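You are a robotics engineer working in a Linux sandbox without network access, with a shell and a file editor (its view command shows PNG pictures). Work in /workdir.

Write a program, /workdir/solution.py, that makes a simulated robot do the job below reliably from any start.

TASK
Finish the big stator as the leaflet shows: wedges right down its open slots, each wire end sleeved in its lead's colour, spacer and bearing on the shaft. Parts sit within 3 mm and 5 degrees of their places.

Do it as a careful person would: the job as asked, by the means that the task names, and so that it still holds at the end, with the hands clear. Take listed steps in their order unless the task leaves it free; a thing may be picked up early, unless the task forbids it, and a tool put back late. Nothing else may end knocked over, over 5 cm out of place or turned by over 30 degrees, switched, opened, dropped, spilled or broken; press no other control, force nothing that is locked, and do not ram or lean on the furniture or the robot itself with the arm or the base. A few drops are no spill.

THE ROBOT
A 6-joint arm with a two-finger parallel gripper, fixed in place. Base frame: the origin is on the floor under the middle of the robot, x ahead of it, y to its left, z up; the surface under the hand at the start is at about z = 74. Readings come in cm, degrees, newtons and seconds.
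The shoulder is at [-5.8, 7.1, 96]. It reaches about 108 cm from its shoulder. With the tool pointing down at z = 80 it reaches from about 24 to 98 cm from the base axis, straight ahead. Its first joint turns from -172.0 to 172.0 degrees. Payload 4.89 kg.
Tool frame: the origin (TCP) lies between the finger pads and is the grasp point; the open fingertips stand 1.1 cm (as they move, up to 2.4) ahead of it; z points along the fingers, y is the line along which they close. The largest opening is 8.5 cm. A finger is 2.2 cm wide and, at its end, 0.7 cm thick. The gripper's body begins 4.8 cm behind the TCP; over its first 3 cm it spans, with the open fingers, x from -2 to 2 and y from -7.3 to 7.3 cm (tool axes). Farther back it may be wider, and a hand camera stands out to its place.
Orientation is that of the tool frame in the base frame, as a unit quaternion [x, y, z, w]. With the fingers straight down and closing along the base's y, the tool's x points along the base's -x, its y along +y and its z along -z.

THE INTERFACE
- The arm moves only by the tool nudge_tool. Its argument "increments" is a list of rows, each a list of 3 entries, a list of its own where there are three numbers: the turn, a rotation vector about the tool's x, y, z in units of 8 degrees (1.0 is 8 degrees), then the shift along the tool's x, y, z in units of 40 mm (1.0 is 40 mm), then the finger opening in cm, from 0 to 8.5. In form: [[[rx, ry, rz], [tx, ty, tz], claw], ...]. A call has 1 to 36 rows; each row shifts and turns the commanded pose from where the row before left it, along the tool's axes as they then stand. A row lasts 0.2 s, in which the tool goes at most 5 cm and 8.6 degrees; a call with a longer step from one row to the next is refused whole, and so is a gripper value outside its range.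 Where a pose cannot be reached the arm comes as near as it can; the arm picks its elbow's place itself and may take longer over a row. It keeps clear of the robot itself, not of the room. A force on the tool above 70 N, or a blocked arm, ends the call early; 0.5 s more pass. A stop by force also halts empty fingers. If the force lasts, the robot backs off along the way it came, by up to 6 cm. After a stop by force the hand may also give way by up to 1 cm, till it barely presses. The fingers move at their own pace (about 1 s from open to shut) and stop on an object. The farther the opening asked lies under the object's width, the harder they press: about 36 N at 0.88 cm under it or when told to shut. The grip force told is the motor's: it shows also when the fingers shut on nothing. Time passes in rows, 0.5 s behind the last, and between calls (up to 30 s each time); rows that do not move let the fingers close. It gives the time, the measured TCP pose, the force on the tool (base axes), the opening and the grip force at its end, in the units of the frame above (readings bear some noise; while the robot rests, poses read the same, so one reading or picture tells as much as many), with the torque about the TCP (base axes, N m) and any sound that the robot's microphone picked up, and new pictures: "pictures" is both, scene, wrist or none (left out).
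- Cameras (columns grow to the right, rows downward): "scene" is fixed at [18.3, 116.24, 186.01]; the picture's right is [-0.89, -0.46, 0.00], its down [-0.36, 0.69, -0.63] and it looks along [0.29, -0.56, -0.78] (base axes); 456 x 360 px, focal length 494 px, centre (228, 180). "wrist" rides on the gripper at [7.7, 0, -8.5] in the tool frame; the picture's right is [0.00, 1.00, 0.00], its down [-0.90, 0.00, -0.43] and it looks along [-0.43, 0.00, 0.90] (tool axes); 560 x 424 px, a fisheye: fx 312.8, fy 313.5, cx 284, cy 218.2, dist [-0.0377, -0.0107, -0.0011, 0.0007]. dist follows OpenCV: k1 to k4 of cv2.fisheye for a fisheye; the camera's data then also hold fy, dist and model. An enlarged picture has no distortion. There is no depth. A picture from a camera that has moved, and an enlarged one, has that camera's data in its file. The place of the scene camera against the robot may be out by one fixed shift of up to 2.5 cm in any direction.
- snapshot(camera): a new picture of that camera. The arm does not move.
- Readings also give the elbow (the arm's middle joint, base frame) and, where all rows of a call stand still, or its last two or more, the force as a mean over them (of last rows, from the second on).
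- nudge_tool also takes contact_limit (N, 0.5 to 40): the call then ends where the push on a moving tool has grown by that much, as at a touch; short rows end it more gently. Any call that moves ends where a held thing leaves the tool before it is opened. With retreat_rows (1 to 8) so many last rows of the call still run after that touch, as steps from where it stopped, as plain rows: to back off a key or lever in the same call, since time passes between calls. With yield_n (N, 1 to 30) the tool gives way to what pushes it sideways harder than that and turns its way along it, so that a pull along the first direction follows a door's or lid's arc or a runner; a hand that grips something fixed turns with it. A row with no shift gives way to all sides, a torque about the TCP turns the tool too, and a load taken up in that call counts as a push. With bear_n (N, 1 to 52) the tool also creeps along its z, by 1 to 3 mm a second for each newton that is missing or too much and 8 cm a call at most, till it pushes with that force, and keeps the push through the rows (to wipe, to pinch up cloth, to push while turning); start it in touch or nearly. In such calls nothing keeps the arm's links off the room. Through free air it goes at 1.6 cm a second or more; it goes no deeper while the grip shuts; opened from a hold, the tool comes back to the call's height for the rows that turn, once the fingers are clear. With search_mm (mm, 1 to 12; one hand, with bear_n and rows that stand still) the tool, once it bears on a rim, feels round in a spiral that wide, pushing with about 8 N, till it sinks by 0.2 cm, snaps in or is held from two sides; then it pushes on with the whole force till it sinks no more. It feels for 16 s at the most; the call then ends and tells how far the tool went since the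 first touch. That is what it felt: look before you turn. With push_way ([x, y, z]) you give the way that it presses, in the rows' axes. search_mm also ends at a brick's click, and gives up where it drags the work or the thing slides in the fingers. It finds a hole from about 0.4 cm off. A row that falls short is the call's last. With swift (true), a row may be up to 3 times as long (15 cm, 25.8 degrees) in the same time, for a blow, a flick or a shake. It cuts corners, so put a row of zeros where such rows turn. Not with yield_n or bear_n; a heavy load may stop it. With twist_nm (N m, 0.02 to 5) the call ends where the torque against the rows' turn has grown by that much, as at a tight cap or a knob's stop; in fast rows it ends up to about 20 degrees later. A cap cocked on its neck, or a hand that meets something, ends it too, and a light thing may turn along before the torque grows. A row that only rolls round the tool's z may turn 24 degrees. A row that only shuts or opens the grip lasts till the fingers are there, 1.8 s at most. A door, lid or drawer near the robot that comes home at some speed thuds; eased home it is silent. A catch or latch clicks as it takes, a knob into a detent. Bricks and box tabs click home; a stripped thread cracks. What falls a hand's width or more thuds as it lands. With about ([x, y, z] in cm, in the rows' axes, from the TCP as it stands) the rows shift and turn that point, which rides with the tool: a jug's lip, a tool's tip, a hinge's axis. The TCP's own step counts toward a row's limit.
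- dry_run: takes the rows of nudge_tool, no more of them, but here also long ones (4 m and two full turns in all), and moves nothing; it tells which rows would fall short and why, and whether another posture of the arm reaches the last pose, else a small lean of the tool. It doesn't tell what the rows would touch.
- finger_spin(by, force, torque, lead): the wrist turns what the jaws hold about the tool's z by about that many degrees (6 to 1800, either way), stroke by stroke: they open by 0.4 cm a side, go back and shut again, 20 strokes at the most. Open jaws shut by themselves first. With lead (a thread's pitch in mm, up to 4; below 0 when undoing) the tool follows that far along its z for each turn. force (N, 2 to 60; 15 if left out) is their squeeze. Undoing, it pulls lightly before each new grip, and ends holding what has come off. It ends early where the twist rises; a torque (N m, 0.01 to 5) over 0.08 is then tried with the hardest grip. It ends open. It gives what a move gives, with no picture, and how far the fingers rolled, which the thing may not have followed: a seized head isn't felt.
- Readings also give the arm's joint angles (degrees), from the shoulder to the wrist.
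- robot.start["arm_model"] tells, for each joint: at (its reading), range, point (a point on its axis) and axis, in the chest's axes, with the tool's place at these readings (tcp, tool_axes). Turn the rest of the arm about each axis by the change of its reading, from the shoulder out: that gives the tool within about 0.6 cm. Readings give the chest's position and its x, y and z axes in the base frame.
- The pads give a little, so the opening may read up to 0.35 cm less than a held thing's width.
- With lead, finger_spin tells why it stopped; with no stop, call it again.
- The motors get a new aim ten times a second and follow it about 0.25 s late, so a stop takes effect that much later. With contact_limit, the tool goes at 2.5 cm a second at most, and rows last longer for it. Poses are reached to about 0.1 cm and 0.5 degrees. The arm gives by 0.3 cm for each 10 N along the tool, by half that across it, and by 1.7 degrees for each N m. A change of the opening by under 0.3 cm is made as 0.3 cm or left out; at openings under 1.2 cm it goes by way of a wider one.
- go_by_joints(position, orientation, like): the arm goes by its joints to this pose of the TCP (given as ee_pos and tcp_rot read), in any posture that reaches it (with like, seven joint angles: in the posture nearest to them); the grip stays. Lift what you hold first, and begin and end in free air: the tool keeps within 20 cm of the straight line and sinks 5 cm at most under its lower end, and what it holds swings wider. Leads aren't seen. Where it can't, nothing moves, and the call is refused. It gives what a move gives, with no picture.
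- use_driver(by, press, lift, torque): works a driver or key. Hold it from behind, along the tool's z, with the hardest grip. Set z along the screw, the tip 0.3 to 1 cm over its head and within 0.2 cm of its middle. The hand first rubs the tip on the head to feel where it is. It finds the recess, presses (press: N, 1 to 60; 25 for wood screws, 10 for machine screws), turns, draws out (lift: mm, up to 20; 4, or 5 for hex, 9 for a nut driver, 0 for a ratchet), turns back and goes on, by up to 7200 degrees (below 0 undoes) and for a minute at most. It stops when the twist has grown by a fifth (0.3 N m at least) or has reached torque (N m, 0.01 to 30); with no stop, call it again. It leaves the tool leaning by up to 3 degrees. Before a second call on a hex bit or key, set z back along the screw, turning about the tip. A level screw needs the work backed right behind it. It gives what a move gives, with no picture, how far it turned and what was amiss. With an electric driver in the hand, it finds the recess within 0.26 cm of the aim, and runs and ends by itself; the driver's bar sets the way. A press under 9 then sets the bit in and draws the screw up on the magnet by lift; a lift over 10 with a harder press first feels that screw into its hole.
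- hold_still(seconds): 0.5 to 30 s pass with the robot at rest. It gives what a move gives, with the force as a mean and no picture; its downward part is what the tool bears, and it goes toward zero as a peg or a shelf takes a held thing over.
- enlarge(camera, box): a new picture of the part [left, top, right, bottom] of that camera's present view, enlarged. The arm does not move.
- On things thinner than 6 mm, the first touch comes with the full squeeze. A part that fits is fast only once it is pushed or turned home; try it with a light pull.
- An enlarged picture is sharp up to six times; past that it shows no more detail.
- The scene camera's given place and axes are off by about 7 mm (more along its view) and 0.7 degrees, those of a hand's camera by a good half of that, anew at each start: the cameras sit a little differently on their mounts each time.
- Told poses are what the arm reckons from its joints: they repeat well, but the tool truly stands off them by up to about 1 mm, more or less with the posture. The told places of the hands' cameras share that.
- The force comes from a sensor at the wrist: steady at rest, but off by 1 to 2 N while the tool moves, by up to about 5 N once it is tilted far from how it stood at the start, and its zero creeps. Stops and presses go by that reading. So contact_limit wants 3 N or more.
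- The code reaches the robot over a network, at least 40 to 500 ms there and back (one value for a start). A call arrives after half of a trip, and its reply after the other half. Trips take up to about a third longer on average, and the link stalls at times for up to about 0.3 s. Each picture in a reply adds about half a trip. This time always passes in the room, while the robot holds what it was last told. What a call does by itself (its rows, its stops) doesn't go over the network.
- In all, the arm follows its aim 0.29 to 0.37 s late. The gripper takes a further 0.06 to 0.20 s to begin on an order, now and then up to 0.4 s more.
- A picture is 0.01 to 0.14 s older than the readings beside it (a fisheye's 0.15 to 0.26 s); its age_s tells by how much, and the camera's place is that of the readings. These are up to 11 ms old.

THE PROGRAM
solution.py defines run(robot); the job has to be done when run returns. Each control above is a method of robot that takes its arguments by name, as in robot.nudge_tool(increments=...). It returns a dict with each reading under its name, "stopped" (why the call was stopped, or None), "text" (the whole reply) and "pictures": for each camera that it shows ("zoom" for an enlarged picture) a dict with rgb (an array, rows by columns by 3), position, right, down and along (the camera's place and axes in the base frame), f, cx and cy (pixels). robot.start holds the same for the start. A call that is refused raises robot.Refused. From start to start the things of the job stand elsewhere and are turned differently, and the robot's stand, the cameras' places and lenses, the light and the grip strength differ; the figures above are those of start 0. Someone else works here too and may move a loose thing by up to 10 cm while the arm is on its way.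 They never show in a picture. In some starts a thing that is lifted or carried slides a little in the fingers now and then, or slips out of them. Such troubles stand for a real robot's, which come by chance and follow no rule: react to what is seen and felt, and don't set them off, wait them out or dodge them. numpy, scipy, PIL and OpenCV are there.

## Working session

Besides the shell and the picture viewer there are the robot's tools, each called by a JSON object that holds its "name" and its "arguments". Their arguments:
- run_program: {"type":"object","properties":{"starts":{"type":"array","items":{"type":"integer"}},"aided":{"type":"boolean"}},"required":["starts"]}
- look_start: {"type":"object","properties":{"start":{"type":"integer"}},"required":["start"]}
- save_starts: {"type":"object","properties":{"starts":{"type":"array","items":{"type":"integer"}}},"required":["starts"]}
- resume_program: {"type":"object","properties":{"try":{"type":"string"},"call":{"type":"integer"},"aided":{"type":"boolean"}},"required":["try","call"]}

Start 0 reads:
time_s: 0.0
ee_pos: [21.89, 52.62, 108.12]
tcp_rot: [0.001, 1.0, 0.0, 0.0]
force: [0.0, 0.0, 0.0]
wrist_torque: [0.0, 0.0, 0.0]
gripper_width: 8.52
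finger_force: 0.1
joint angles: [59.1, 6.2, 0.0, 92.5, 98.7, 90.0, 59.2]
elbow: [7.73, 4.29, 138.31]
chest position: [-0.01, -0.01, 96.0]
chest axes: [[1.0, 0.0, 0.0], [0.0, 1.0, 0.0], [0.0, 0.0, 1.0]]
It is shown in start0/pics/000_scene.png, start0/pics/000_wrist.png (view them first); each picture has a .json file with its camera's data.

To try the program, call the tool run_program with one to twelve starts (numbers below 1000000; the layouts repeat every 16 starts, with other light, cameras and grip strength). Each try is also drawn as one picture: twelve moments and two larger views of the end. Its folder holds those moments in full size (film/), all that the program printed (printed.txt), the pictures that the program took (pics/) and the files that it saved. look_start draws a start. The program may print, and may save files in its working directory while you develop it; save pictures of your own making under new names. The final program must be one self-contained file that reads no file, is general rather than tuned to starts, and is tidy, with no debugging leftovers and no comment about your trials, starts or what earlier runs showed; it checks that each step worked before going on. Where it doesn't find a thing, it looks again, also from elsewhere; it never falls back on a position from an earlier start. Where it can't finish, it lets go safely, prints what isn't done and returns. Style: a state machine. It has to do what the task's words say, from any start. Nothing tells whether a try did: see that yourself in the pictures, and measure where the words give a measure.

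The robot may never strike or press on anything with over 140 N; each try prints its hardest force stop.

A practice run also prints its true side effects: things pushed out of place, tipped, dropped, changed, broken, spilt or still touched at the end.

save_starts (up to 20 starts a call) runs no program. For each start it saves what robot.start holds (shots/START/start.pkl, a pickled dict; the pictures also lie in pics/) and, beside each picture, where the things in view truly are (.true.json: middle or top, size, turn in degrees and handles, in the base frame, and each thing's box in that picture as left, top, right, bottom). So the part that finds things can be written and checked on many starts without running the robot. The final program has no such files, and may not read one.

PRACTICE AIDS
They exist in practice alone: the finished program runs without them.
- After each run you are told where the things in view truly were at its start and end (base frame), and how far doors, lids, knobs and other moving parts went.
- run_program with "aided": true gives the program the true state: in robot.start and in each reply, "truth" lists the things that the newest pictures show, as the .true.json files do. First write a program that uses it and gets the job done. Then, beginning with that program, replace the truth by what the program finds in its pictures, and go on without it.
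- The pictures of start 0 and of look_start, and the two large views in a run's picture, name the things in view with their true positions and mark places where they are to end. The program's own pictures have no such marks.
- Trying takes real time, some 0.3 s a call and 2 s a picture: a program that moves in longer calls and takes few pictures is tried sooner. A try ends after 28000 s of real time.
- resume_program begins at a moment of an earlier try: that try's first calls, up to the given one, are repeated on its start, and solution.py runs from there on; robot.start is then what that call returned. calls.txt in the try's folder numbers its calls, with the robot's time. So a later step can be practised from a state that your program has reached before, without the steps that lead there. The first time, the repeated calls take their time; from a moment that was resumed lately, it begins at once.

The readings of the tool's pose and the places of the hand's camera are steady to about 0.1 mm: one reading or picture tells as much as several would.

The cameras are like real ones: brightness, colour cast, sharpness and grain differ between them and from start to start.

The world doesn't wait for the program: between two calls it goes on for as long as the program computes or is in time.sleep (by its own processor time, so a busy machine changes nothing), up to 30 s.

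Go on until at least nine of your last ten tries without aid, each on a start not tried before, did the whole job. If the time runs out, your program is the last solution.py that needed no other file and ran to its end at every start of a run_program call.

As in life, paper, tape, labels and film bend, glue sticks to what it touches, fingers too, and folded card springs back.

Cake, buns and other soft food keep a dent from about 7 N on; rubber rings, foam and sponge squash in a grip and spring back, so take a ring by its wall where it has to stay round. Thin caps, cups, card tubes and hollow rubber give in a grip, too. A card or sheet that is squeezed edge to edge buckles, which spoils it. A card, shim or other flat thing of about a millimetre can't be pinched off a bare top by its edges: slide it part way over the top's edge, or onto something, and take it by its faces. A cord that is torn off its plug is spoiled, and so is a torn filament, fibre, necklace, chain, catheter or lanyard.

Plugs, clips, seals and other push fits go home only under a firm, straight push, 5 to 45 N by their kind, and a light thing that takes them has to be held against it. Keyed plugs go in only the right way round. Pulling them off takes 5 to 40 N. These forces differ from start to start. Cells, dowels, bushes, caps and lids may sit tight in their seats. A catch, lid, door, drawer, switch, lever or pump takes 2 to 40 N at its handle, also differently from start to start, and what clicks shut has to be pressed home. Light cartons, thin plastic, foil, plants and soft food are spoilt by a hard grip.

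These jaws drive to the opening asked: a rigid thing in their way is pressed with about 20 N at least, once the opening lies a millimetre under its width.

```bash
cd /workdir && ls -laR . | head -50 && cat start0/pics/*.json; nproc; free -g; python3 -V
```

```text
.:
total 16
drwxr-xr-x  4 agent agent 4096 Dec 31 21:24 .
drwxr-xr-x 22 root  root  4096 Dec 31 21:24 ..
drwxr-xr-x  2 agent agent 4096 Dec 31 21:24 pics
drwxr-xr-x  3 agent agent 4096 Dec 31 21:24 start0

./pics:
total 8
drwxr-xr-x 2 agent agent 4096 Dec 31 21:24 .
drwxr-xr-x 4 agent agent 4096 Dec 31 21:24 ..

./start0:
total 12
drwxr-xr-x 3 agent agent 4096 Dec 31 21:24 .
drwxr-xr-x 4 agent agent 4096 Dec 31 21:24 ..
drwxr-xr-x 2 agent agent 4096 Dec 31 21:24 pics

./start0/pics:
total 576
drwxr-xr-x 2 agent agent   4096 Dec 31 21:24 .
drwxr-xr-x 3 agent agent   4096 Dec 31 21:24 ..
-rw-r--r-- 1 agent agent    196 Jan  1  1970 000_scene.json
-rw-r--r-- 1 agent agent 267945 Jan  1  1970 000_scene.png
-rw-r--r-- 1 agent agent    269 Jan  1  1970 000_wrist.json
-rw-r--r-- 1 agent agent 302156 Jan  1  1970 000_wrist.png
{"position": [18.3, 116.24, 186.01], "right": [-0.8865, -0.4628, 0.0], "down": [-0.3599, 0.6893, -0.6288], "along": [0.291, -0.5574, -0.7776], "f": 494.5, "cx": 228.0, "cy": 180.0, "age_s": 0.112}{"position": [14.29, 52.62, 116.5], "right": [0.0013, 1.0, 0.0001], "down": [0.903, -0.0012, 0.4296], "along": [0.4296, -0.0005, -0.903], "f": 312.8, "cx": 284.0, "cy": 218.2, "fy": 313.5, "dist": [-0.0377, -0.0107, -0.0011, 0.0007], "model": "fisheye", "age_s": 0.209}2
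               total        used        free      shared  buff/cache   available
Mem:               3           0           3           0           0           3
Swap:              0           0           0
Python 3.13.15
```

View /workdir/start0/pics/000_scene.png

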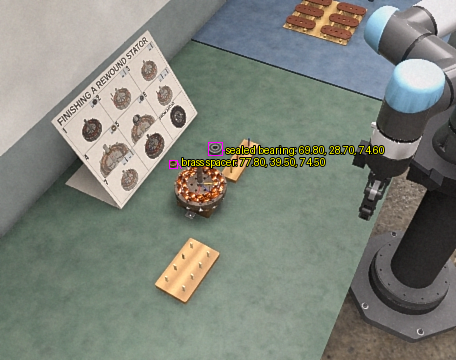

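View /workdir/start0/pics/000_wrist.png

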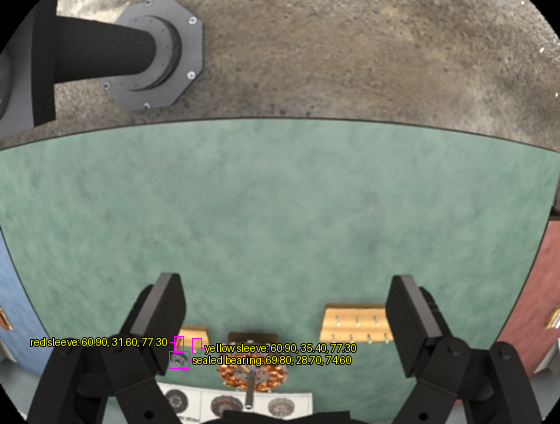

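{"name": "save_starts", "arguments": {"starts": [0,1,2,3,4,5,6,7,8,9,10,11,12,13,14,15]}}

```text
shots/0: start.pkl, pics/000_scene.true.json, pics/000_wrist.true.json
shots/1: start.pkl, pics/000_scene.true.json, pics/000_wrist.true.json
shots/2: start.pkl, pics/000_scene.true.json, pics/000_wrist.true.json
shots/3: start.pkl, pics/000_scene.true.json, pics/000_wrist.true.json
shots/4: start.pkl, pics/000_scene.true.json, pics/000_wrist.true.json
shots/5: start.pkl, pics/000_scene.true.json, pics/000_wrist.true.json
shots/6: start.pkl, pics/000_scene.true.json, pics/000_wrist.true.json
shots/7: start.pkl, pics/000_scene.true.json, pics/000_wrist.true.json
shots/8: start.pkl, pics/000_scene.true.json, pics/000_wrist.true.json
shots/9: start.pkl, pics/000_scene.true.json, pics/000_wrist.true.json
shots/10: start.pkl, pics/000_scene.true.json, pics/000_wrist.true.json
shots/11: start.pkl, pics/000_scene.true.json, pics/000_wrist.true.json
shots/12: start.pkl, pics/000_scene.true.json, pics/000_wrist.true.json
shots/13: start.pkl, pics/000_scene.true.json, pics/000_wrist.true.json
shots/14: start.pkl, pics/000_scene.true.json, pics/000_wrist.true.json
shots/15: start.pkl, pics/000_scene.true.json, pics/000_wrist.true.json
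```

```bash
cd /workdir && ls -R shots/0; cat shots/0/pics/*.true.json; python3 -c "
import pickle
d=pickle.load(open('shots/0/start.pkl','rb'))
for k,v in d.items():
    if k=='pictures':
        for c,p in v.items(): print(c,{a:(b if a!='rgb' else b.shape) for a,b in p.items()})
    else: print(k,':',v)
"; pip list 2>/dev/null
```

```text
shots/0:
pics
start.pkl

shots/0/pics:
000_scene.json
000_scene.png
000_scene.true.json
000_wrist.json
000_wrist.png
000_wrist.true.json
{"time_s": 0.0, "things": [{"name": "red sleeve", "centre": [60.9, 31.6, 77.3], "size": [0.6, 0.6, 3.4], "yaw": -90.0, "tilt": 0, "foot_top_z": [75.6, 79.0]}, {"name": "yellow sleeve", "centre": [60.9, 35.4, 77.3], "size": [0.6, 0.6, 3.4], "yaw": -90.0, "tilt": 0, "foot_top_z": [75.6, 79.0]}, {"name": "brass spacer", "centre": [77.8, 39.5, 74.5], "size": [2.3, 2.3, 1.0], "yaw": 85.0, "tilt": 0, "foot_top_z": [74.0, 75.0], "box": [169, 160, 177, 168]}, {"name": "sealed bearing", "centre": [69.8, 28.7, 74.6], "size": [4.2, 4.2, 1.3], "yaw": 85.0, "tilt": 0, "foot_top_z": [74.0, 75.3], "box": [208, 142, 222, 155]}]}{"time_s": 0.0, "things": [{"name": "red sleeve", "centre": [60.9, 31.6, 77.3], "size": [0.6, 0.6, 3.4], "yaw": -90.0, "tilt": 0, "foot_top_z": [75.6, 79.0], "box": [174, 336, 183, 352]}, {"name": "yellow sleeve", "centre": [60.9, 35.4, 77.3], "size": [0.6, 0.6, 3.4], "yaw": -90.0, "tilt": 0, "foot_top_z": [75.6, 79.0], "box": [192, 338, 201, 353]}, {"name": "brass spacer", "centre": [77.8, 39.5, 74.5], "size": [2.3, 2.3, 1.0], "yaw": 85.0, "tilt": 0, "foot_top_z": [74.0, 75.0]}, {"name": "sealed bearing", "centre": [69.8, 28.7, 74.6], "size": [4.2, 4.2, 1.3], "yaw": 85.0, "tilt": 0, "foot_top_z": [74.0, 75.3], "box": [169, 351, 189, 368]}]}stopped : None
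text : time_s: 0.0
ee_pos: [21.89, 52.62, 108.12]
tcp_rot: [0.001, 1.0, 0.0, 0.0]
force: [0.0, 0.0, 0.0]
wrist_torque: [0.0, 0.0, 0.0]
gripper_width: 8.52
finger_force: 0.1
joint angles: [59.1, 6.2, 0.0, 92.5, 98.7, 90.0, 59.2]
elbow: [7.73, 4.29, 138.31]
chest position: [-0.01, -0.01, 96.0]
chest axes: [[1.0, 0.0, 0.0], [0.0, 1.0, 0.0], [0.0, 0.0, 1.0]]
time_s : 0.0
ee_pos : [21.89, 52.62, 108.12]
tcp_rot : [0.001, 1.0, 0.0, 0.0]
force : [0.0, 0.0, 0.0]
wrist_torque : [0.0, 0.0, 0.0]
gripper_width : 8.52
finger_force : 0.1
joint angles : [59.1, 6.2, 0.0, 92.5, 98.7, 90.0, 59.2]
elbow : [7.73, 4.29, 138.31]
chest position : [-0.01, -0.01, 96.0]
chest axes : [[1.0, 0.0, 0.0], [0.0, 1.0, 0.0], [0.0, 0.0, 1.0]]
scene {'position': array([ 18.3 , 116.24, 186.01]), 'right': array([-0.8865, -0.4628,  0.    ]), 'down': array([-0.3599,  0.6893, -0.6288]), 'along': array([ 0.291 , -0.5574, -0.7776]), 'f': 494.5, 'cx': 228.0, 'cy': 180.0, 'age_s': 0.112, 'rgb': (360, 456, 3)}
wrist {'position': array([ 14.29,  52.62, 116.5 ]), 'right': array([1.3e-03, 1.0e+00, 1.0e-04]), 'down': array([ 0.903 , -0.0012,  0.4296]), 'along': array([ 4.296e-01, -5.000e-04, -9.030e-01]), 'f': 312.8, 'cx': 284.0, 'cy': 218.2, 'fy': 313.5, 'dist': array([-0.0377, -0.0107, -0.0011,  0.0007]), 'model': 'fisheye', 'age_s': 0.209, 'rgb': (424, 560, 3)}
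arm_model : {'at': [59.08, 6.15, 0.0, 92.54, 98.66, 89.97, 59.15], 'range': [[-170.0, 170.0], [-95.0, 112.0], [0.0, 0.0], [2.0, 164.0], [-66.0, 273.0], [-170.0, 170.0], [-175.0, 175.0]], 'point': [[6.0, 0.0, 0.0], [-5.84, 7.09, 0.0], [-5.84, 7.09, 0.0], [7.74, 4.27, 42.26], [27.65, 37.51, 36.33], [16.75, 44.04, 36.33], [21.88, 52.61, 26.33]], 'axis': [[0.0, 0.0, 1.0], [-0.8579, 0.5138, 0.0], [0.0, 0.0, 0.0], [-0.8579, 0.5138, 0.0], [0.8579, -0.5138, 0.0], [-0.5138, -0.8579, 0.0005], [-0.0007, -0.0002, -1.0]], 'slides': [False, False, False, False, False, False, False], 'tcp': [21.88, 52.61, 12.12], 'tool_axes': [[-1.0, 0.0012, 0.0007], [0.0012, 1.0, -0.0002], [-0.0007, -0.0002, -1.0]]}
```

View /workdir/m_scene.png

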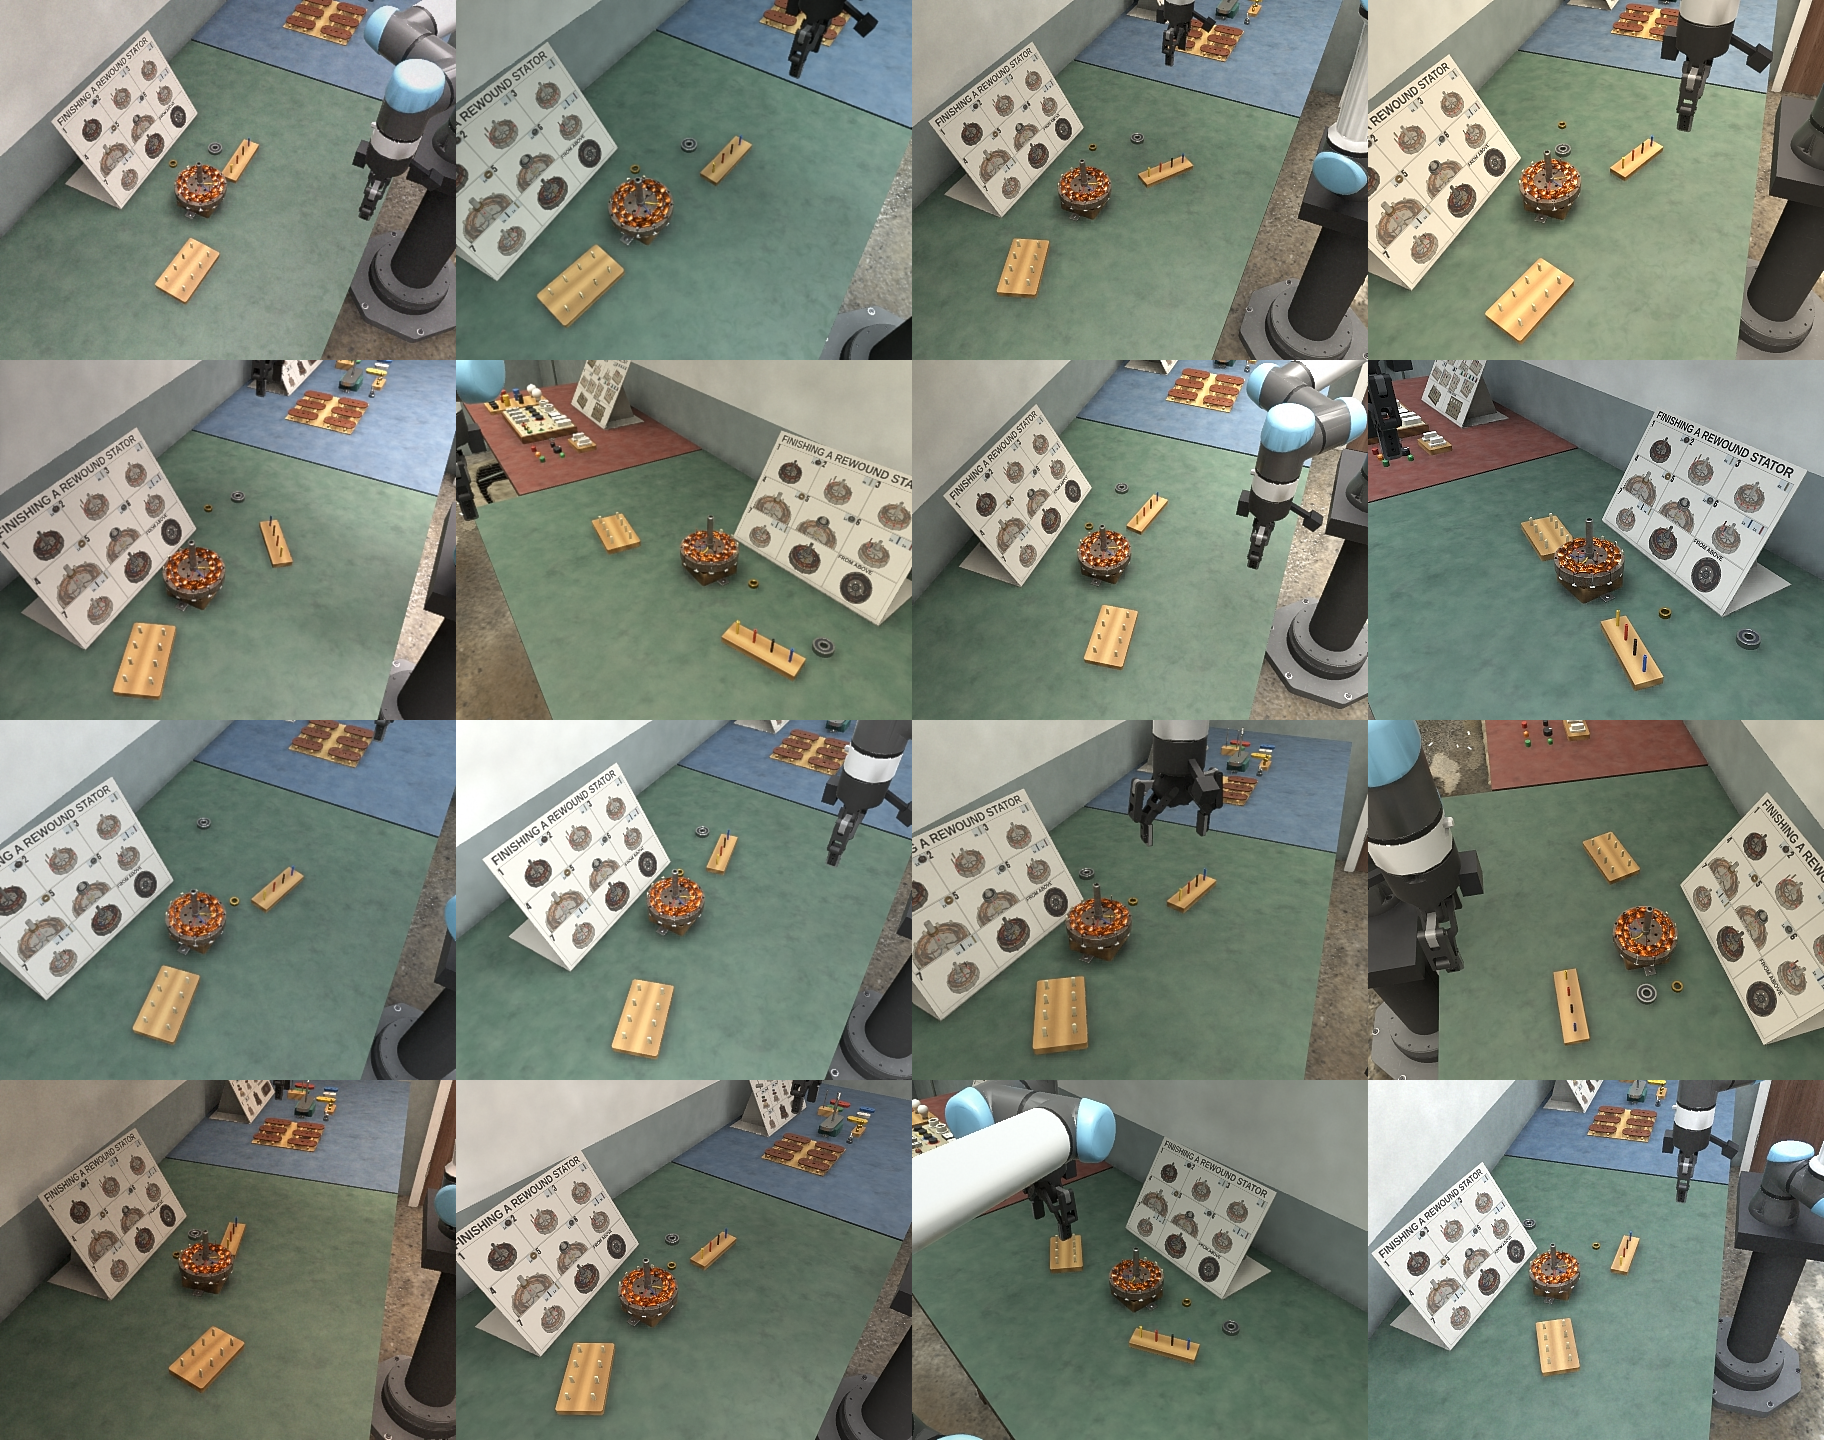

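```bash
mkdir -p /workdir/dev && cd /workdir && cat > dev/base.py <<'EOF'
import numpy as np, cv2, pickle
from scipy.spatial.transform import Rotation as Rot

def down(yaw, lean=0.0):
    """tool down; yaw 0: tool x = -base x"""
    R0 = np.array([[-1,0,0],[0,1,0],[0,0,-1.0]])
    return Rot.from_euler('z', yaw, degrees=True).as_matrix() @ R0 @ Rot.from_euler('y', lean, degrees=True).as_matrix()

class Arm:
    def __init__(s, robot):
        s.robot = robot; s.last = robot.start; s.claw = 8.5; s.n=0
    @property
    def p(s): return np.array(s.last['ee_pos'], float)
    @property
    def R(s): return Rot.from_quat(s.last['tcp_rot']).as_matrix()
    def rows(s, p, R, step=4.0, turn=7.5, claw=None):
        p0, R0 = s.p, s.R
        rv = Rot.from_matrix(R0.T @ R).as_rotvec()
        n = max(1, int(np.ceil(max(np.linalg.norm(p-p0)/step, np.degrees(np.linalg.norm(rv))/turn))))
        out=[]
        for i in range(n):
            Ri = R0 @ Rot.from_rotvec(rv*i/n).as_matrix()
            out.append([list(map(float,np.degrees(rv)/n/8)), list(map(float,Ri.T@(p-p0)/n/4)), s.claw])
        return out
    def go(s, p, R=None, claw=None, step=4.0, **kw):
        if claw is not None: s.claw = claw
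        R = s.R if R is None else R
        rows = s.rows(np.array(p,float), R, step)
        for i in range(0,len(rows),36):
            s.last = s.robot.nudge_tool(increments=rows[i:i+36], **kw)
        return s.last
    def save(s, name, r):
        pickle.dump(dict(r=r, last={k:v for k,v in s.last.items() if k!='pictures'}), open(name+'.pkl','wb'))
EOF
cat > dev/e1.py <<'EOF'
def run(robot):
    a = Arm(robot)
    print(robot.start.get('truth'))
    r = robot.enlarge(camera='scene', box=[50,25,205,210]); print(r['text'])
    r = a.go([55,46,112], down(0,-25)); print(r['text'])
    r = robot.snapshot(camera='wrist'); print(r['text']); print(r.get('truth'))
    r = a.go([66,46,108], down(0,-35)); print(r['text'])
    r = robot.snapshot(camera='wrist'); print(r.get('truth'))
    r = robot.enlarge(camera='wrist', box=[100,30,460,300]); print(r['text'], {k:(v if k!='rgb' else v.shape) for k,v in r['pictures']['zoom'].items()})
    r = a.go([70,46,100], down(0,0)); print(r['text'])
    r = robot.snapshot(camera='wrist'); print(r.get('truth'))
    r = a.go([80,46,100], down(0,20)); print(r['text'])
    r = robot.snapshot(camera='wrist'); print(r.get('truth'))
EOF
cat dev/base.py dev/e1.py > solution.py; cat shots/0/pics/000_wrist.json
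```

```text
{"position": [14.29, 52.62, 116.5], "right": [0.0013, 1.0, 0.0001], "down": [0.903, -0.0012, 0.4296], "along": [0.4296, -0.0005, -0.903], "f": 312.8, "cx": 284.0, "cy": 218.2, "fy": 313.5, "dist": [-0.0377, -0.0107, -0.0011, 0.0007], "model": "fisheye", "age_s": 0.209}
```

{"name": "run_program", "arguments": {"starts": [0], "aided": true}}

```text
start 0: the program ran to its end; ended at 11 s after 10 calls; force stops 0; side effects: none; picture: runs/002_start0/film.png
truly, at the start (base frame, cm): red sleeve middle [60.9, 31.6, 77.3], turned -90.0 degrees; yellow sleeve middle [60.9, 35.4, 77.3], turned -90.0 degrees; brass spacer middle [77.8, 39.5, 74.5], turned 85.0 degrees; sealed bearing middle [69.8, 28.7, 74.6], turned 85.0 degrees
truly, at the end (base frame, cm): slot wedge middle [58.5, 62.0, 76.2], turned -93.0 degrees; slot wedge middle [54.1, 73.1, 76.2], turned -93.0 degrees; slot wedge middle [53.9, 69.5, 76.2], turned -93.0 degrees; slot wedge middle [53.7, 65.9, 76.2], turned -93.0 degrees; slot wedge middle [53.5, 62.3, 76.2], turned -93.0 degrees; slot wedge middle [59.1, 72.8, 76.2], turned -93.0 degrees; slot wedge middle [58.9, 69.2, 76.2], turned -93.0 degrees; slot wedge middle [58.7, 65.6, 76.2], turned -93.0 degrees; red sleeve middle [60.9, 31.6, 77.3], turned -90.0 degrees; blue sleeve middle [61.0, 24.0, 77.3], turned -90.0 degrees; yellow sleeve middle [60.9, 35.4, 77.3], turned -90.0 degrees; black sleeve middle [61.0, 27.8, 77.3], turned -90.0 degrees; brass spacer middle [77.8, 39.5, 74.5], turned 85.0 degrees; sealed bearing middle [69.8, 28.7, 74.6], turned 85.0 degrees; big unfinished stator middle [64.5, 46.5, 82.1], turned -90.0 degrees; stator leaflet middle [91.6, 38.7, 87.3], turned -90.0 degrees
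, 60.6, 85.8, 22.6]
elbow: [41.91, 15.91, 112.32]
out of reach, approached as far as the arm can: row 2 (row 2: joint 3 at its end (1 is at the shoulder); short by 1.2 cm and 2.0 degrees)
joints allow a turn about the tool's z of: [150.0, -190.0]
chest position: [-0.01, -0.01, 96.0]
chest axes: [[1.0, -0.0001, 0.0], [0.0001, 1.0, 0.0], [0.0, 0.0, 1.0]]
[{'name': 'slot wedge', 'centre': [58.5, 62.0, 76.2], 'size': [0.3, 0.6, 3.2], 'yaw': -93.0, 'tilt': 0, 'foot_top_z': [74.6, 77.8]}, {'name': 'slot wedge', 'centre': [54.1, 73.1, 76.2], 'size': [0.3, 0.6, 3.2], 'yaw': -93.0, 'tilt': 0, 'foot_top_z': [74.6, 77.8]}, {'name': 'slot wedge', 'centre': [53.9, 69.5, 76.2], 'size': [0.3, 0.6, 3.2], 'yaw': -93.0, 'tilt': 0, 'foot_top_z': [74.6, 77.8]}, {'name': 'slot wedge', 'centre': [53.7, 65.9, 76.2], 'size': [0.3, 0.6, 3.2], 'yaw': -93.0, 'tilt': 0, 'foot_top_z': [74.6, 77.8]}, {'name': 'slot wedge', 'centre': [53.5, 62.3, 76.2], 'size': [0.3, 0.6, 3.2], 'yaw': -93.0, 'tilt': 0, 'foot_top_z': [74.6, 77.8]}, {'name': 'slot wedge', 'centre': [59.1, 72.8, 76.2], 'size': [0.3, 0.6, 3.2], 'yaw': -93.0, 'tilt': 0, 'foot_top_z': [74.6, 77.8]}, {'name': 'slot wedge', 'centre': [58.9, 69.2, 76.2], 'size': [0.3, 0.6, 3.2], 'yaw': -93.0, 'tilt': 0, 'foot_top_z': [74.6, 77.8]}, {'name': 'slot wedge', 'centre': [58.7, 65.6, 76.2], 'size': [0.3, 0.6, 3.2], 'yaw': -93.0, 'tilt': 0, 'foot_top_z': [74.6, 77.8]}, {'name': 'red sleeve', 'centre': [60.9, 31.6, 77.3], 'size': [0.6, 0.6, 3.4], 'yaw': -90.0, 'tilt': 0, 'foot_top_z': [75.6, 79.0]}, {'name': 'blue sleeve', 'centre': [61.0, 24.0, 77.3], 'size': [0.6, 0.6, 3.4], 'yaw': -90.0, 'tilt': 0, 'foot_top_z': [75.6, 79.0]}, {'name': 'yellow sleeve', 'centre': [60.9, 35.4, 77.3], 'size': [0.6, 0.6, 3.4], 'yaw': -90.0, 'tilt': 0, 'foot_top_z': [75.6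, 79.0]}, {'name': 'black sleeve', 'centre': [61.0, 27.8, 77.3], 'size': [0.6, 0.6, 3.4], 'yaw': -90.0, 'tilt': 0, 'foot_top_z': [75.6, 79.0]}, {'name': 'brass spacer', 'centre': [77.8, 39.5, 74.5], 'size': [2.3, 2.3, 1.0], 'yaw': 85.0, 'tilt': 0, 'foot_top_z': [74.0, 75.0]}, {'name': 'sealed bearing', 'centre': [69.8, 28.7, 74.6], 'size': [4.2, 4.2, 1.3], 'yaw': 85.0, 'tilt': 0, 'foot_top_z': [74.0, 75.3]}, {'name': 'big unfinished stator', 'centre': [64.5, 46.5, 82.1], 'size': [14.0, 14.0, 13.7], 'yaw': -90.0, 'tilt': 0, 'foot_top_z': [75.2, 88.9]}, {'name': 'stator leaflet', 'centre': [91.6, 38.7, 87.3], 'size': [42.0, 19.3, 26.5], 'yaw': -90.0, 'tilt': 0, 'foot_top_z': [74.0, 100.5]}]
```

```bash
cd /workdir/runs/002_start0; ls -R; cat calls.txt; cut -c1-400 printed.txt; cat pics/*zoom*.json
```

```text
.:
calls.txt
film
film.png
pics
printed.txt
solution.py

./film:
00_0s.png
01_0s.png
02_5s.png
03_5s.png
04_5s.png
05_5s.png
06_11s.png
07_11s.png
08_11s.png
09_11s.png
10_11s.png
11_11s.png

./pics:
000_scene.json
000_scene.png
000_wrist.json
000_wrist.png
001_zoom.json
001_zoom.png
003_wrist.json
003_wrist.png
006_wrist.json
006_wrist.png
007_zoom.json
007_zoom.png
009_wrist.json
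009_wrist.png
012_wrist.json
012_wrist.png
1 0.2 s enlarge
2 3.3 s nudge_tool
3 3.6 s snapshot
4 5.3 s nudge_tool
5 5.7 s snapshot
6 6.1 s enlarge
7 8.4 s nudge_tool
8 8.8 s snapshot
9 10.6 s nudge_tool
10 10.9 s snapshot
[{'name': 'red sleeve', 'centre': [60.9, 31.6, 77.3], 'size': [0.6, 0.6, 3.4], 'yaw': -90.0, 'tilt': 0, 'foot_top_z': [75.6, 79.0]}, {'name': 'yellow sleeve', 'centre': [60.9, 35.4, 77.3], 'size': [0.6, 0.6, 3.4], 'yaw': -90.0, 'tilt': 0, 'foot_top_z': [75.6, 79.0]}, {'name': 'brass spacer', 'centre': [77.8, 39.5, 74.5], 'size': [2.3, 2.3, 1.0], 'yaw': 85.0, 'tilt': 0, 'foot_top_z': [74.0, 75.0]},
1.95 times; it has an f, cx and cy of its own
time_s: 3.3
ee_pos: [55.03, 45.97, 112.03]
tcp_rot: [-0.001, 0.976, -0.001, 0.216]
force: [-0.3, 0.7, -0.6]
wrist_torque: [-0.09, -0.08, -0.03]
gripper_width: 8.52
finger_force: 0.0
joint angles: [37.0, 14.6, 0.0, 85.2, 120.0, 104.8, 34.2]
elbow: [14.11, 7.01, 137.08]
joints allow a turn about the tool's z of: [140.0, -210.0]
chest position: [-0.01, -0.01, 96.0]
chest axes: [[1.0, -0.0001, 0.0], [0.0001, 1.0, 0.0], [0.0, 0.0, 1.0]]
taken
[{'name': 'slot wedge', 'centre': [58.5, 62.0, 76.2], 'size': [0.3, 0.6, 3.2], 'yaw': -93.0, 'tilt': 0, 'foot_top_z': [74.6, 77.8]}, {'name': 'slot wedge', 'centre': [54.1, 73.1, 76.2], 'size': [0.3, 0.6, 3.2], 'yaw': -93.0, 'tilt': 0, 'foot_top_z': [74.6, 77.8]}, {'name': 'slot wedge', 'centre': [53.9, 69.5, 76.2], 'size': [0.3, 0.6, 3.2], 'yaw': -93.0, 'tilt': 0, 'foot_top_z': [74.6, 77.8]}, {'n
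time_s: 5.3
ee_pos: [65.96, 46.1, 108.02]
tcp_rot: [0.0, 0.954, 0.0, 0.3]
force: [-0.3, 1.2, -0.4]
wrist_torque: [-0.17, -0.06, -0.07]
gripper_width: 8.52
finger_force: 0.1
joint angles: [33.1, 24.7, 0.0, 82.8, 137.8, 108.1, 28.1]
elbow: [20.51, 10.29, 134.59]
joints allow a turn about the tool's z of: [140.0, -200.0]
chest position: [-0.01, -0.01, 96.0]
chest axes: [[1.0, 0.0, 0.0], [0.0, 1.0, 0.0], [0.0, 0.0, 1.0]]
[{'name': 'slot wedge', 'centre': [58.5, 62.0, 76.2], 'size': [0.3, 0.6, 3.2], 'yaw': -93.0, 'tilt': 0, 'foot_top_z': [74.6, 77.8]}, {'name': 'slot wedge', 'centre': [54.1, 73.1, 76.2], 'size': [0.3, 0.6, 3.2], 'yaw': -93.0, 'tilt': 0, 'foot_top_z': [74.6, 77.8]}, {'name': 'slot wedge', 'centre': [53.9, 69.5, 76.2], 'size': [0.3, 0.6, 3.2], 'yaw': -93.0, 'tilt': 0, 'foot_top_z': [74.6, 77.8]}, {'n
1.11 times; it has an f, cx and cy of its own {'position': array([ 54.9 ,  46.09, 110.43]), 'right': array([-0.001 ,  1.    ,  0.0016]), 'down': array([ 0.4927, -0.0009,  0.8702]), 'along': array([ 0.8702,  0.0015, -0.4927]), 'f': 347.6, 'cx': 288.7, 'cy': 373.0, 'age_s': 0.187, 'rgb': (560, 560, 3)}
time_s: 8.4
ee_pos: [70.01, 45.96, 99.93]
tcp_rot: [0.0, 1.0, 0.0, 0.002]
force: [0.2, 0.3, 0.2]
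wrist_torque: [-0.05, 0.03, 0.0]
gripper_width: 8.52
finger_force: 0.0
joint angles: [25.9, 42.2, 0.0, 52.8, 95.1, 90.0, 25.9]
elbow: [31.42, 13.1, 127.5]
joints allow a turn about the tool's z of: [150.0, -200.0]
chest position: [-0.01, -0.01, 96.0]
chest axes: [[1.0, -0.0001, 0.0], [0.0001, 1.0, 0.0], [0.0, 0.0, 1.0]]
[{'name': 'slot wedge', 'centre': [58.5, 62.0, 76.2], 'size': [0.3, 0.6, 3.2], 'yaw': -93.0, 'tilt': 0, 'foot_top_z': [74.6, 77.8]}, {'name': 'slot wedge', 'centre': [54.1, 73.1, 76.2], 'size': [0.3, 0.6, 3.2], 'yaw': -93.0, 'tilt': 0, 'foot_top_z': [74.6, 77.8]}, {'name': 'slot wedge', 'centre': [53.9, 69.5, 76.2], 'size': [0.3, 0.6, 3.2], 'yaw': -93.0, 'tilt': 0, 'foot_top_z': [74.6, 77.8]}, {'n
time_s: 10.6
ee_pos: [75.52, 45.88, 99.97]
tcp_rot: [0.0, 0.996, 0.001, -0.093]
force: [-0.2, 0.3, 0.0]
wrist_torque: [-0.04, -0.02, -0.01]
gripper_width: 8.52
finger_force: 0.1
joint angles: [22.9, 67.4, 0.0, 3.1, 60.6, 85.8, 22.6]
elbow: [41.91, 15.91, 112.32]
out of reach, approached as far as the arm can: row 2 (row 2: joint 3 at its end (1 is at the shoulder); short by 1.2 cm and 2.0 degrees)
joints allow a turn about the tool's z of: [150.0, -190.0]
chest position: [-0.01, -0.01, 96.0]
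chest axes: [[1.0, -0.0001, 0.0], [0.0001, 1.0, 0.0], [0.0, 0.0, 1.0]]
[{'name': 'slot wedge', 'centre': [58.5, 62.0, 76.2], 'size': [0.3, 0.6, 3.2], 'yaw': -93.0, 'tilt': 0, 'foot_top_z': [74.6, 77.8]}, {'name': 'slot wedge', 'centre': [54.1, 73.1, 76.2], 'size': [0.3, 0.6, 3.2], 'yaw': -93.0, 'tilt': 0, 'foot_top_z': [74.6, 77.8]}, {'name': 'slot wedge', 'centre': [53.9, 69.5, 76.2], 'size': [0.3, 0.6, 3.2], 'yaw': -93.0, 'tilt': 0, 'foot_top_z': [74.6, 77.8]}, {'n
{"position": [18.3, 116.24, 186.01], "right": [-0.8865, -0.4628, 0.0], "down": [-0.3599, 0.6893, -0.6288], "along": [0.291, -0.5574, -0.7776], "f": 962.4, "cx": 423.6, "cy": 301.6, "age_s": 0.102}{"position": [54.9, 46.09, 110.43], "right": [-0.001, 1.0, 0.0016], "down": [0.4927, -0.0009, 0.8702], "along": [0.8702, 0.0015, -0.4927], "f": 347.6, "cx": 288.7, "cy": 373.0, "age_s": 0.187}
```

View /workdir/runs/002_start0/film.png

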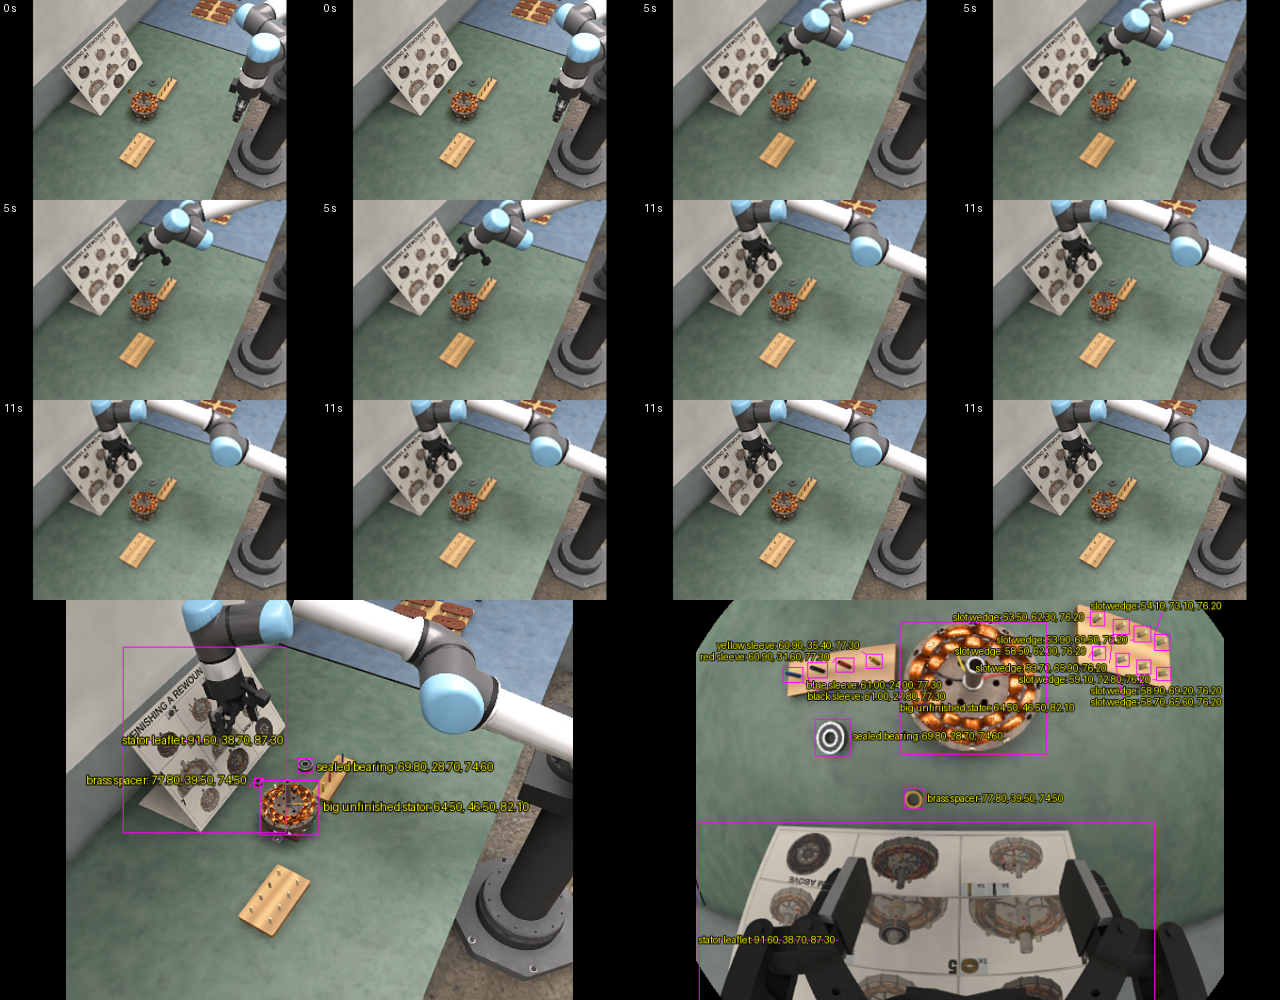

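View /workdir/runs/002_start0/pics/001_zoom.png

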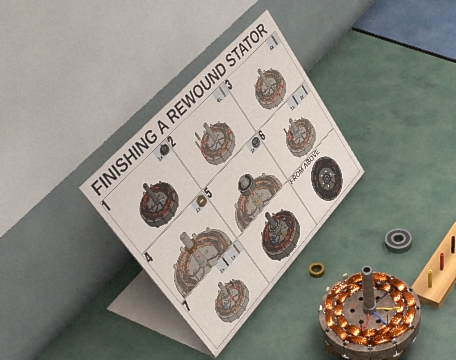

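View /workdir/runs/002_start0/pics/006_wrist.png

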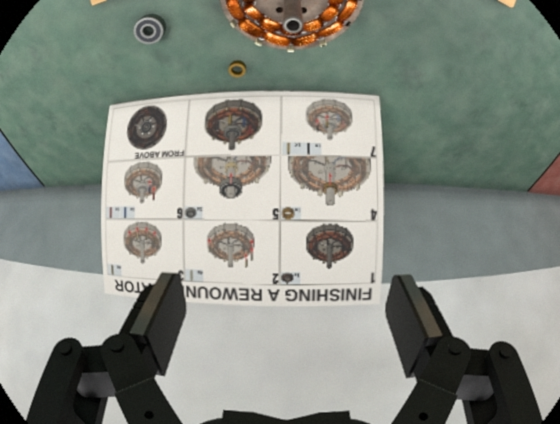

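View /workdir/runs/002_start0/pics/009_wrist.png

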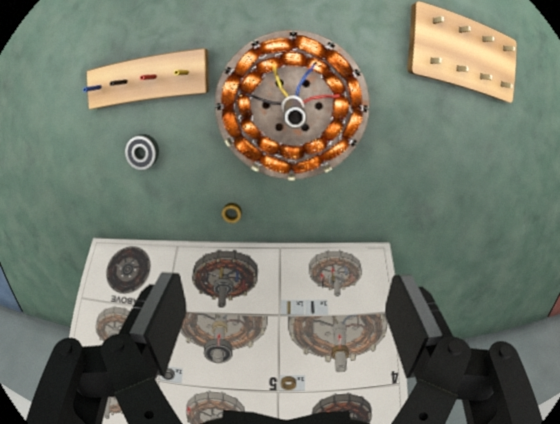

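```bash
cd /workdir && cat > dev/e2.py <<'EOF'
def z(robot, name, box, cam='wrist', flip=False):
    r = robot.enlarge(camera=cam, box=box)
    im = r['pictures']['zoom']['rgb']
    print(name, r['text'], im.shape, {k:v for k,v in r['pictures']['zoom'].items() if k!='rgb'})
    cv2.imwrite(name+'.png', (im[::-1,::-1] if flip else im)[:,:,::-1])
def run(robot):
    a = Arm(robot)
    r = a.go([55,42,112], down(0,-25))
    r = a.go([70,40,106], down(0,-35))
    r = robot.snapshot(camera='wrist')
    P = r['pictures']['wrist']
    k=0
    for y in (70,145,220):
        for x in (135,240,345):
            z(robot, f'leaf{k}', [x-5,y-10,x+115,y+90], flip=True); k+=1
    r = a.go([66,46.5,100], down(0,0))
    r = robot.snapshot(camera='wrist')
    z(robot,'st0',[190,60,380,250])
    z(robot,'st1',[190,60,290,160])
    z(robot,'st2',[280,60,380,160])
    z(robot,'st3',[190,150,290,250])
    z(robot,'st4',[280,150,380,250])
EOF
cat dev/base.py dev/e2.py > solution.py
```

```text
(no output)
```

{"name": "run_program", "arguments": {"starts": [0]}}

```text
start 0: the program ran to its end; ended at 15 s after 19 calls; force stops 0; side effects: none; picture: runs/003_start0/film.png
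truly, at the start (base frame, cm): red sleeve middle [60.9, 31.6, 77.3], turned -90.0 degrees; yellow sleeve middle [60.9, 35.4, 77.3], turned -90.0 degrees; brass spacer middle [77.8, 39.5, 74.5], turned 85.0 degrees; sealed bearing middle [69.8, 28.7, 74.6], turned 85.0 degrees
truly, at the end (base frame, cm): slot wedge middle [58.5, 62.0, 76.2], turned -93.0 degrees; slot wedge middle [54.1, 73.1, 76.2], turned -93.0 degrees; slot wedge middle [53.9, 69.5, 76.2], turned -93.0 degrees; slot wedge middle [53.7, 65.9, 76.2], turned -93.0 degrees; slot wedge middle [53.5, 62.3, 76.2], turned -93.0 degrees; slot wedge middle [59.1, 72.8, 76.2], turned -93.0 degrees; slot wedge middle [58.9, 69.2, 76.2], turned -93.0 degrees; slot wedge middle [58.7, 65.6, 76.2], turned -93.0 degrees; red sleeve middle [60.9, 31.6, 77.3], turned -90.0 degrees; blue sleeve middle [61.0, 24.0, 77.3], turned -90.0 degrees; yellow sleeve middle [60.9, 35.4, 77.3], turned -90.0 degrees; black sleeve middle [61.0, 27.8, 77.3], turned -90.0 degrees; brass spacer middle [77.8, 39.5, 74.5], turned 85.0 degrees; sealed bearing middle [69.8, 28.7, 74.6], turned 85.0 degrees; big unfinished stator middle [64.5, 46.5, 82.1], turned -90.0 degrees; sleeve peg block middle [61.0, 29.7, 75.5], turned -90.0 degrees
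12,  0.0025, -0.491 ]), 'f': 1162.8, 'cx': -211.1, 'cy': 426.0, 'age_s': 0.181}
leaf6 3.93 times; it has an f, cx and cy of its own (560, 560, 3) {'position': array([ 58.94,  39.98, 108.37]), 'right': array([-0.0021,  1.    ,  0.0013]), 'down': array([ 4.910e-01, -2.000e-04,  8.712e-01]), 'along': array([ 0.8712,  0.0025, -0.491 ]), 'f': 1230.1, 'cx': 693.9, 'cy': 91.3, 'age_s': 0.186}
leaf7 4.44 times; it has an f, cx and cy of its own (560, 560, 3) {'position': array([ 58.94,  39.98, 108.37]), 'right': array([-0.0021,  1.    ,  0.0013]), 'down': array([ 4.910e-01, -2.000e-04,  8.712e-01]), 'along': array([ 0.8712,  0.0025, -0.491 ]), 'f': 1389.6, 'cx': 227.0, 'cy': 83.9, 'age_s': 0.187}
leaf8 3.68 times; it has an f, cx and cy of its own (560, 560, 3) {'position': array([ 58.94,  39.98, 108.37]), 'right': array([-0.0021,  1.    ,  0.0013]), 'down': array([ 4.910e-01, -2.000e-04,  8.712e-01]), 'along': array([ 0.8712,  0.0025, -0.491 ]), 'f': 1149.9, 'cx': -208.8, 'cy': 97.2, 'age_s': 0.191}
st0 2.55 times; it has an f, cx and cy of its own (560, 560, 3) {'position': array([ 58.35,  46.51, 108.34]), 'right': array([-1.5e-03,  1.0e+00,  6.0e-04]), 'down': array([0.9031, 0.0012, 0.4296]), 'along': array([ 0.4296,  0.0011, -0.9031]), 'f': 797.4, 'cx': 276.6, 'cy': 470.5, 'age_s': 0.197}
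st1 4.53 times; it has an f, cx and cy of its own (560, 560, 3) {'position': array([ 58.34,  46.51, 108.35]), 'right': array([-1.5e-03,  1.0e+00,  5.0e-04]), 'down': array([0.903 , 0.0013, 0.4298]), 'along': array([ 0.4298,  0.0011, -0.903 ]), 'f': 1417.9, 'cx': 510.7, 'cy': 826.5, 'age_s': 0.208}
st2 4.52 times; it has an f, cx and cy of its own (560, 560, 3) {'position': array([ 58.34,  46.51, 108.35]), 'right': array([-1.6e-03,  1.0e+00,  6.0e-04]), 'down': array([0.903 , 0.0012, 0.4298]), 'along': array([ 0.4298,  0.0011, -0.903 ]), 'f': 1414.7, 'cx': 38.6, 'cy': 825.9, 'age_s': 0.179}
st3 5.32 times; it has an f, cx and cy of its own (560, 560, 3) {'position': array([ 58.34,  46.51, 108.35]), 'right': array([-1.6e-03,  1.0e+00,  5.0e-04]), 'down': array([0.903 , 0.0012, 0.4297]), 'along': array([ 0.4297,  0.0011, -0.903 ]), 'f': 1664.6, 'cx': 527.1, 'cy': 383.2, 'age_s': 0.203}
st4 5.31 times; it has an f, cx and cy of its own (560, 560, 3) {'position': array([ 58.34,  46.51, 108.35]), 'right': array([-1.6e-03,  1.0e+00,  5.0e-04]), 'down': array([0.903 , 0.0012, 0.4297]), 'along': array([ 0.4297,  0.0011, -0.903 ]), 'f': 1660.2, 'cx': 21.3, 'cy': 382.9, 'age_s': 0.188}
```

```bash
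cd /workdir; ls . runs/003_start0; cat > dev/mont.py <<'EOF'
import sys, cv2, numpy as np
def mont(out, files, cols=3, size=None):
    ims=[cv2.imread(f) if isinstance(f,str) else f for f in files]
    if size: ims=[cv2.resize(i,(size,int(i.shape[0]*size/i.shape[1])),interpolation=cv2.INTER_AREA if size<i.shape[1] else cv2.INTER_CUBIC) for i in ims]
    h=max(i.shape[0] for i in ims); w=max(i.shape[1] for i in ims)
    rows=(len(ims)+cols-1)//cols
    M=np.zeros((rows*h,cols*w,3),np.uint8)
    for k,i in enumerate(ims): M[k//cols*h:k//cols*h+i.shape[0],k%cols*w:k%cols*w+i.shape[1]]=i
    cv2.imwrite(out,M)
if __name__=='__main__':
    mont(sys.argv[1], sys.argv[4:], int(sys.argv[2]), int(sys.argv[3]) or None)
EOF
D=runs/003_start0; [ -f $D/leaf0.png ] || D=.; python3 dev/mont.py m.png 3 0 $D/leaf{8,7,6,5,4,3,2,1,0}.png;  python3 dev/mont.py m2.png 3 0 $D/st{0,1,2}.png $D/st0.png $D/st{3,4}.png
```

```text
.:
dev
m_scene.png
m_wrist.png
pics
runs
shots
solution.py
start0

runs/003_start0:
calls.txt
film
film.png
leaf0.png
leaf1.png
leaf2.png
leaf3.png
leaf4.png
leaf5.png
leaf6.png
leaf7.png
leaf8.png
pics
printed.txt
solution.py
st0.png
st1.png
st2.png
st3.png
st4.png
```

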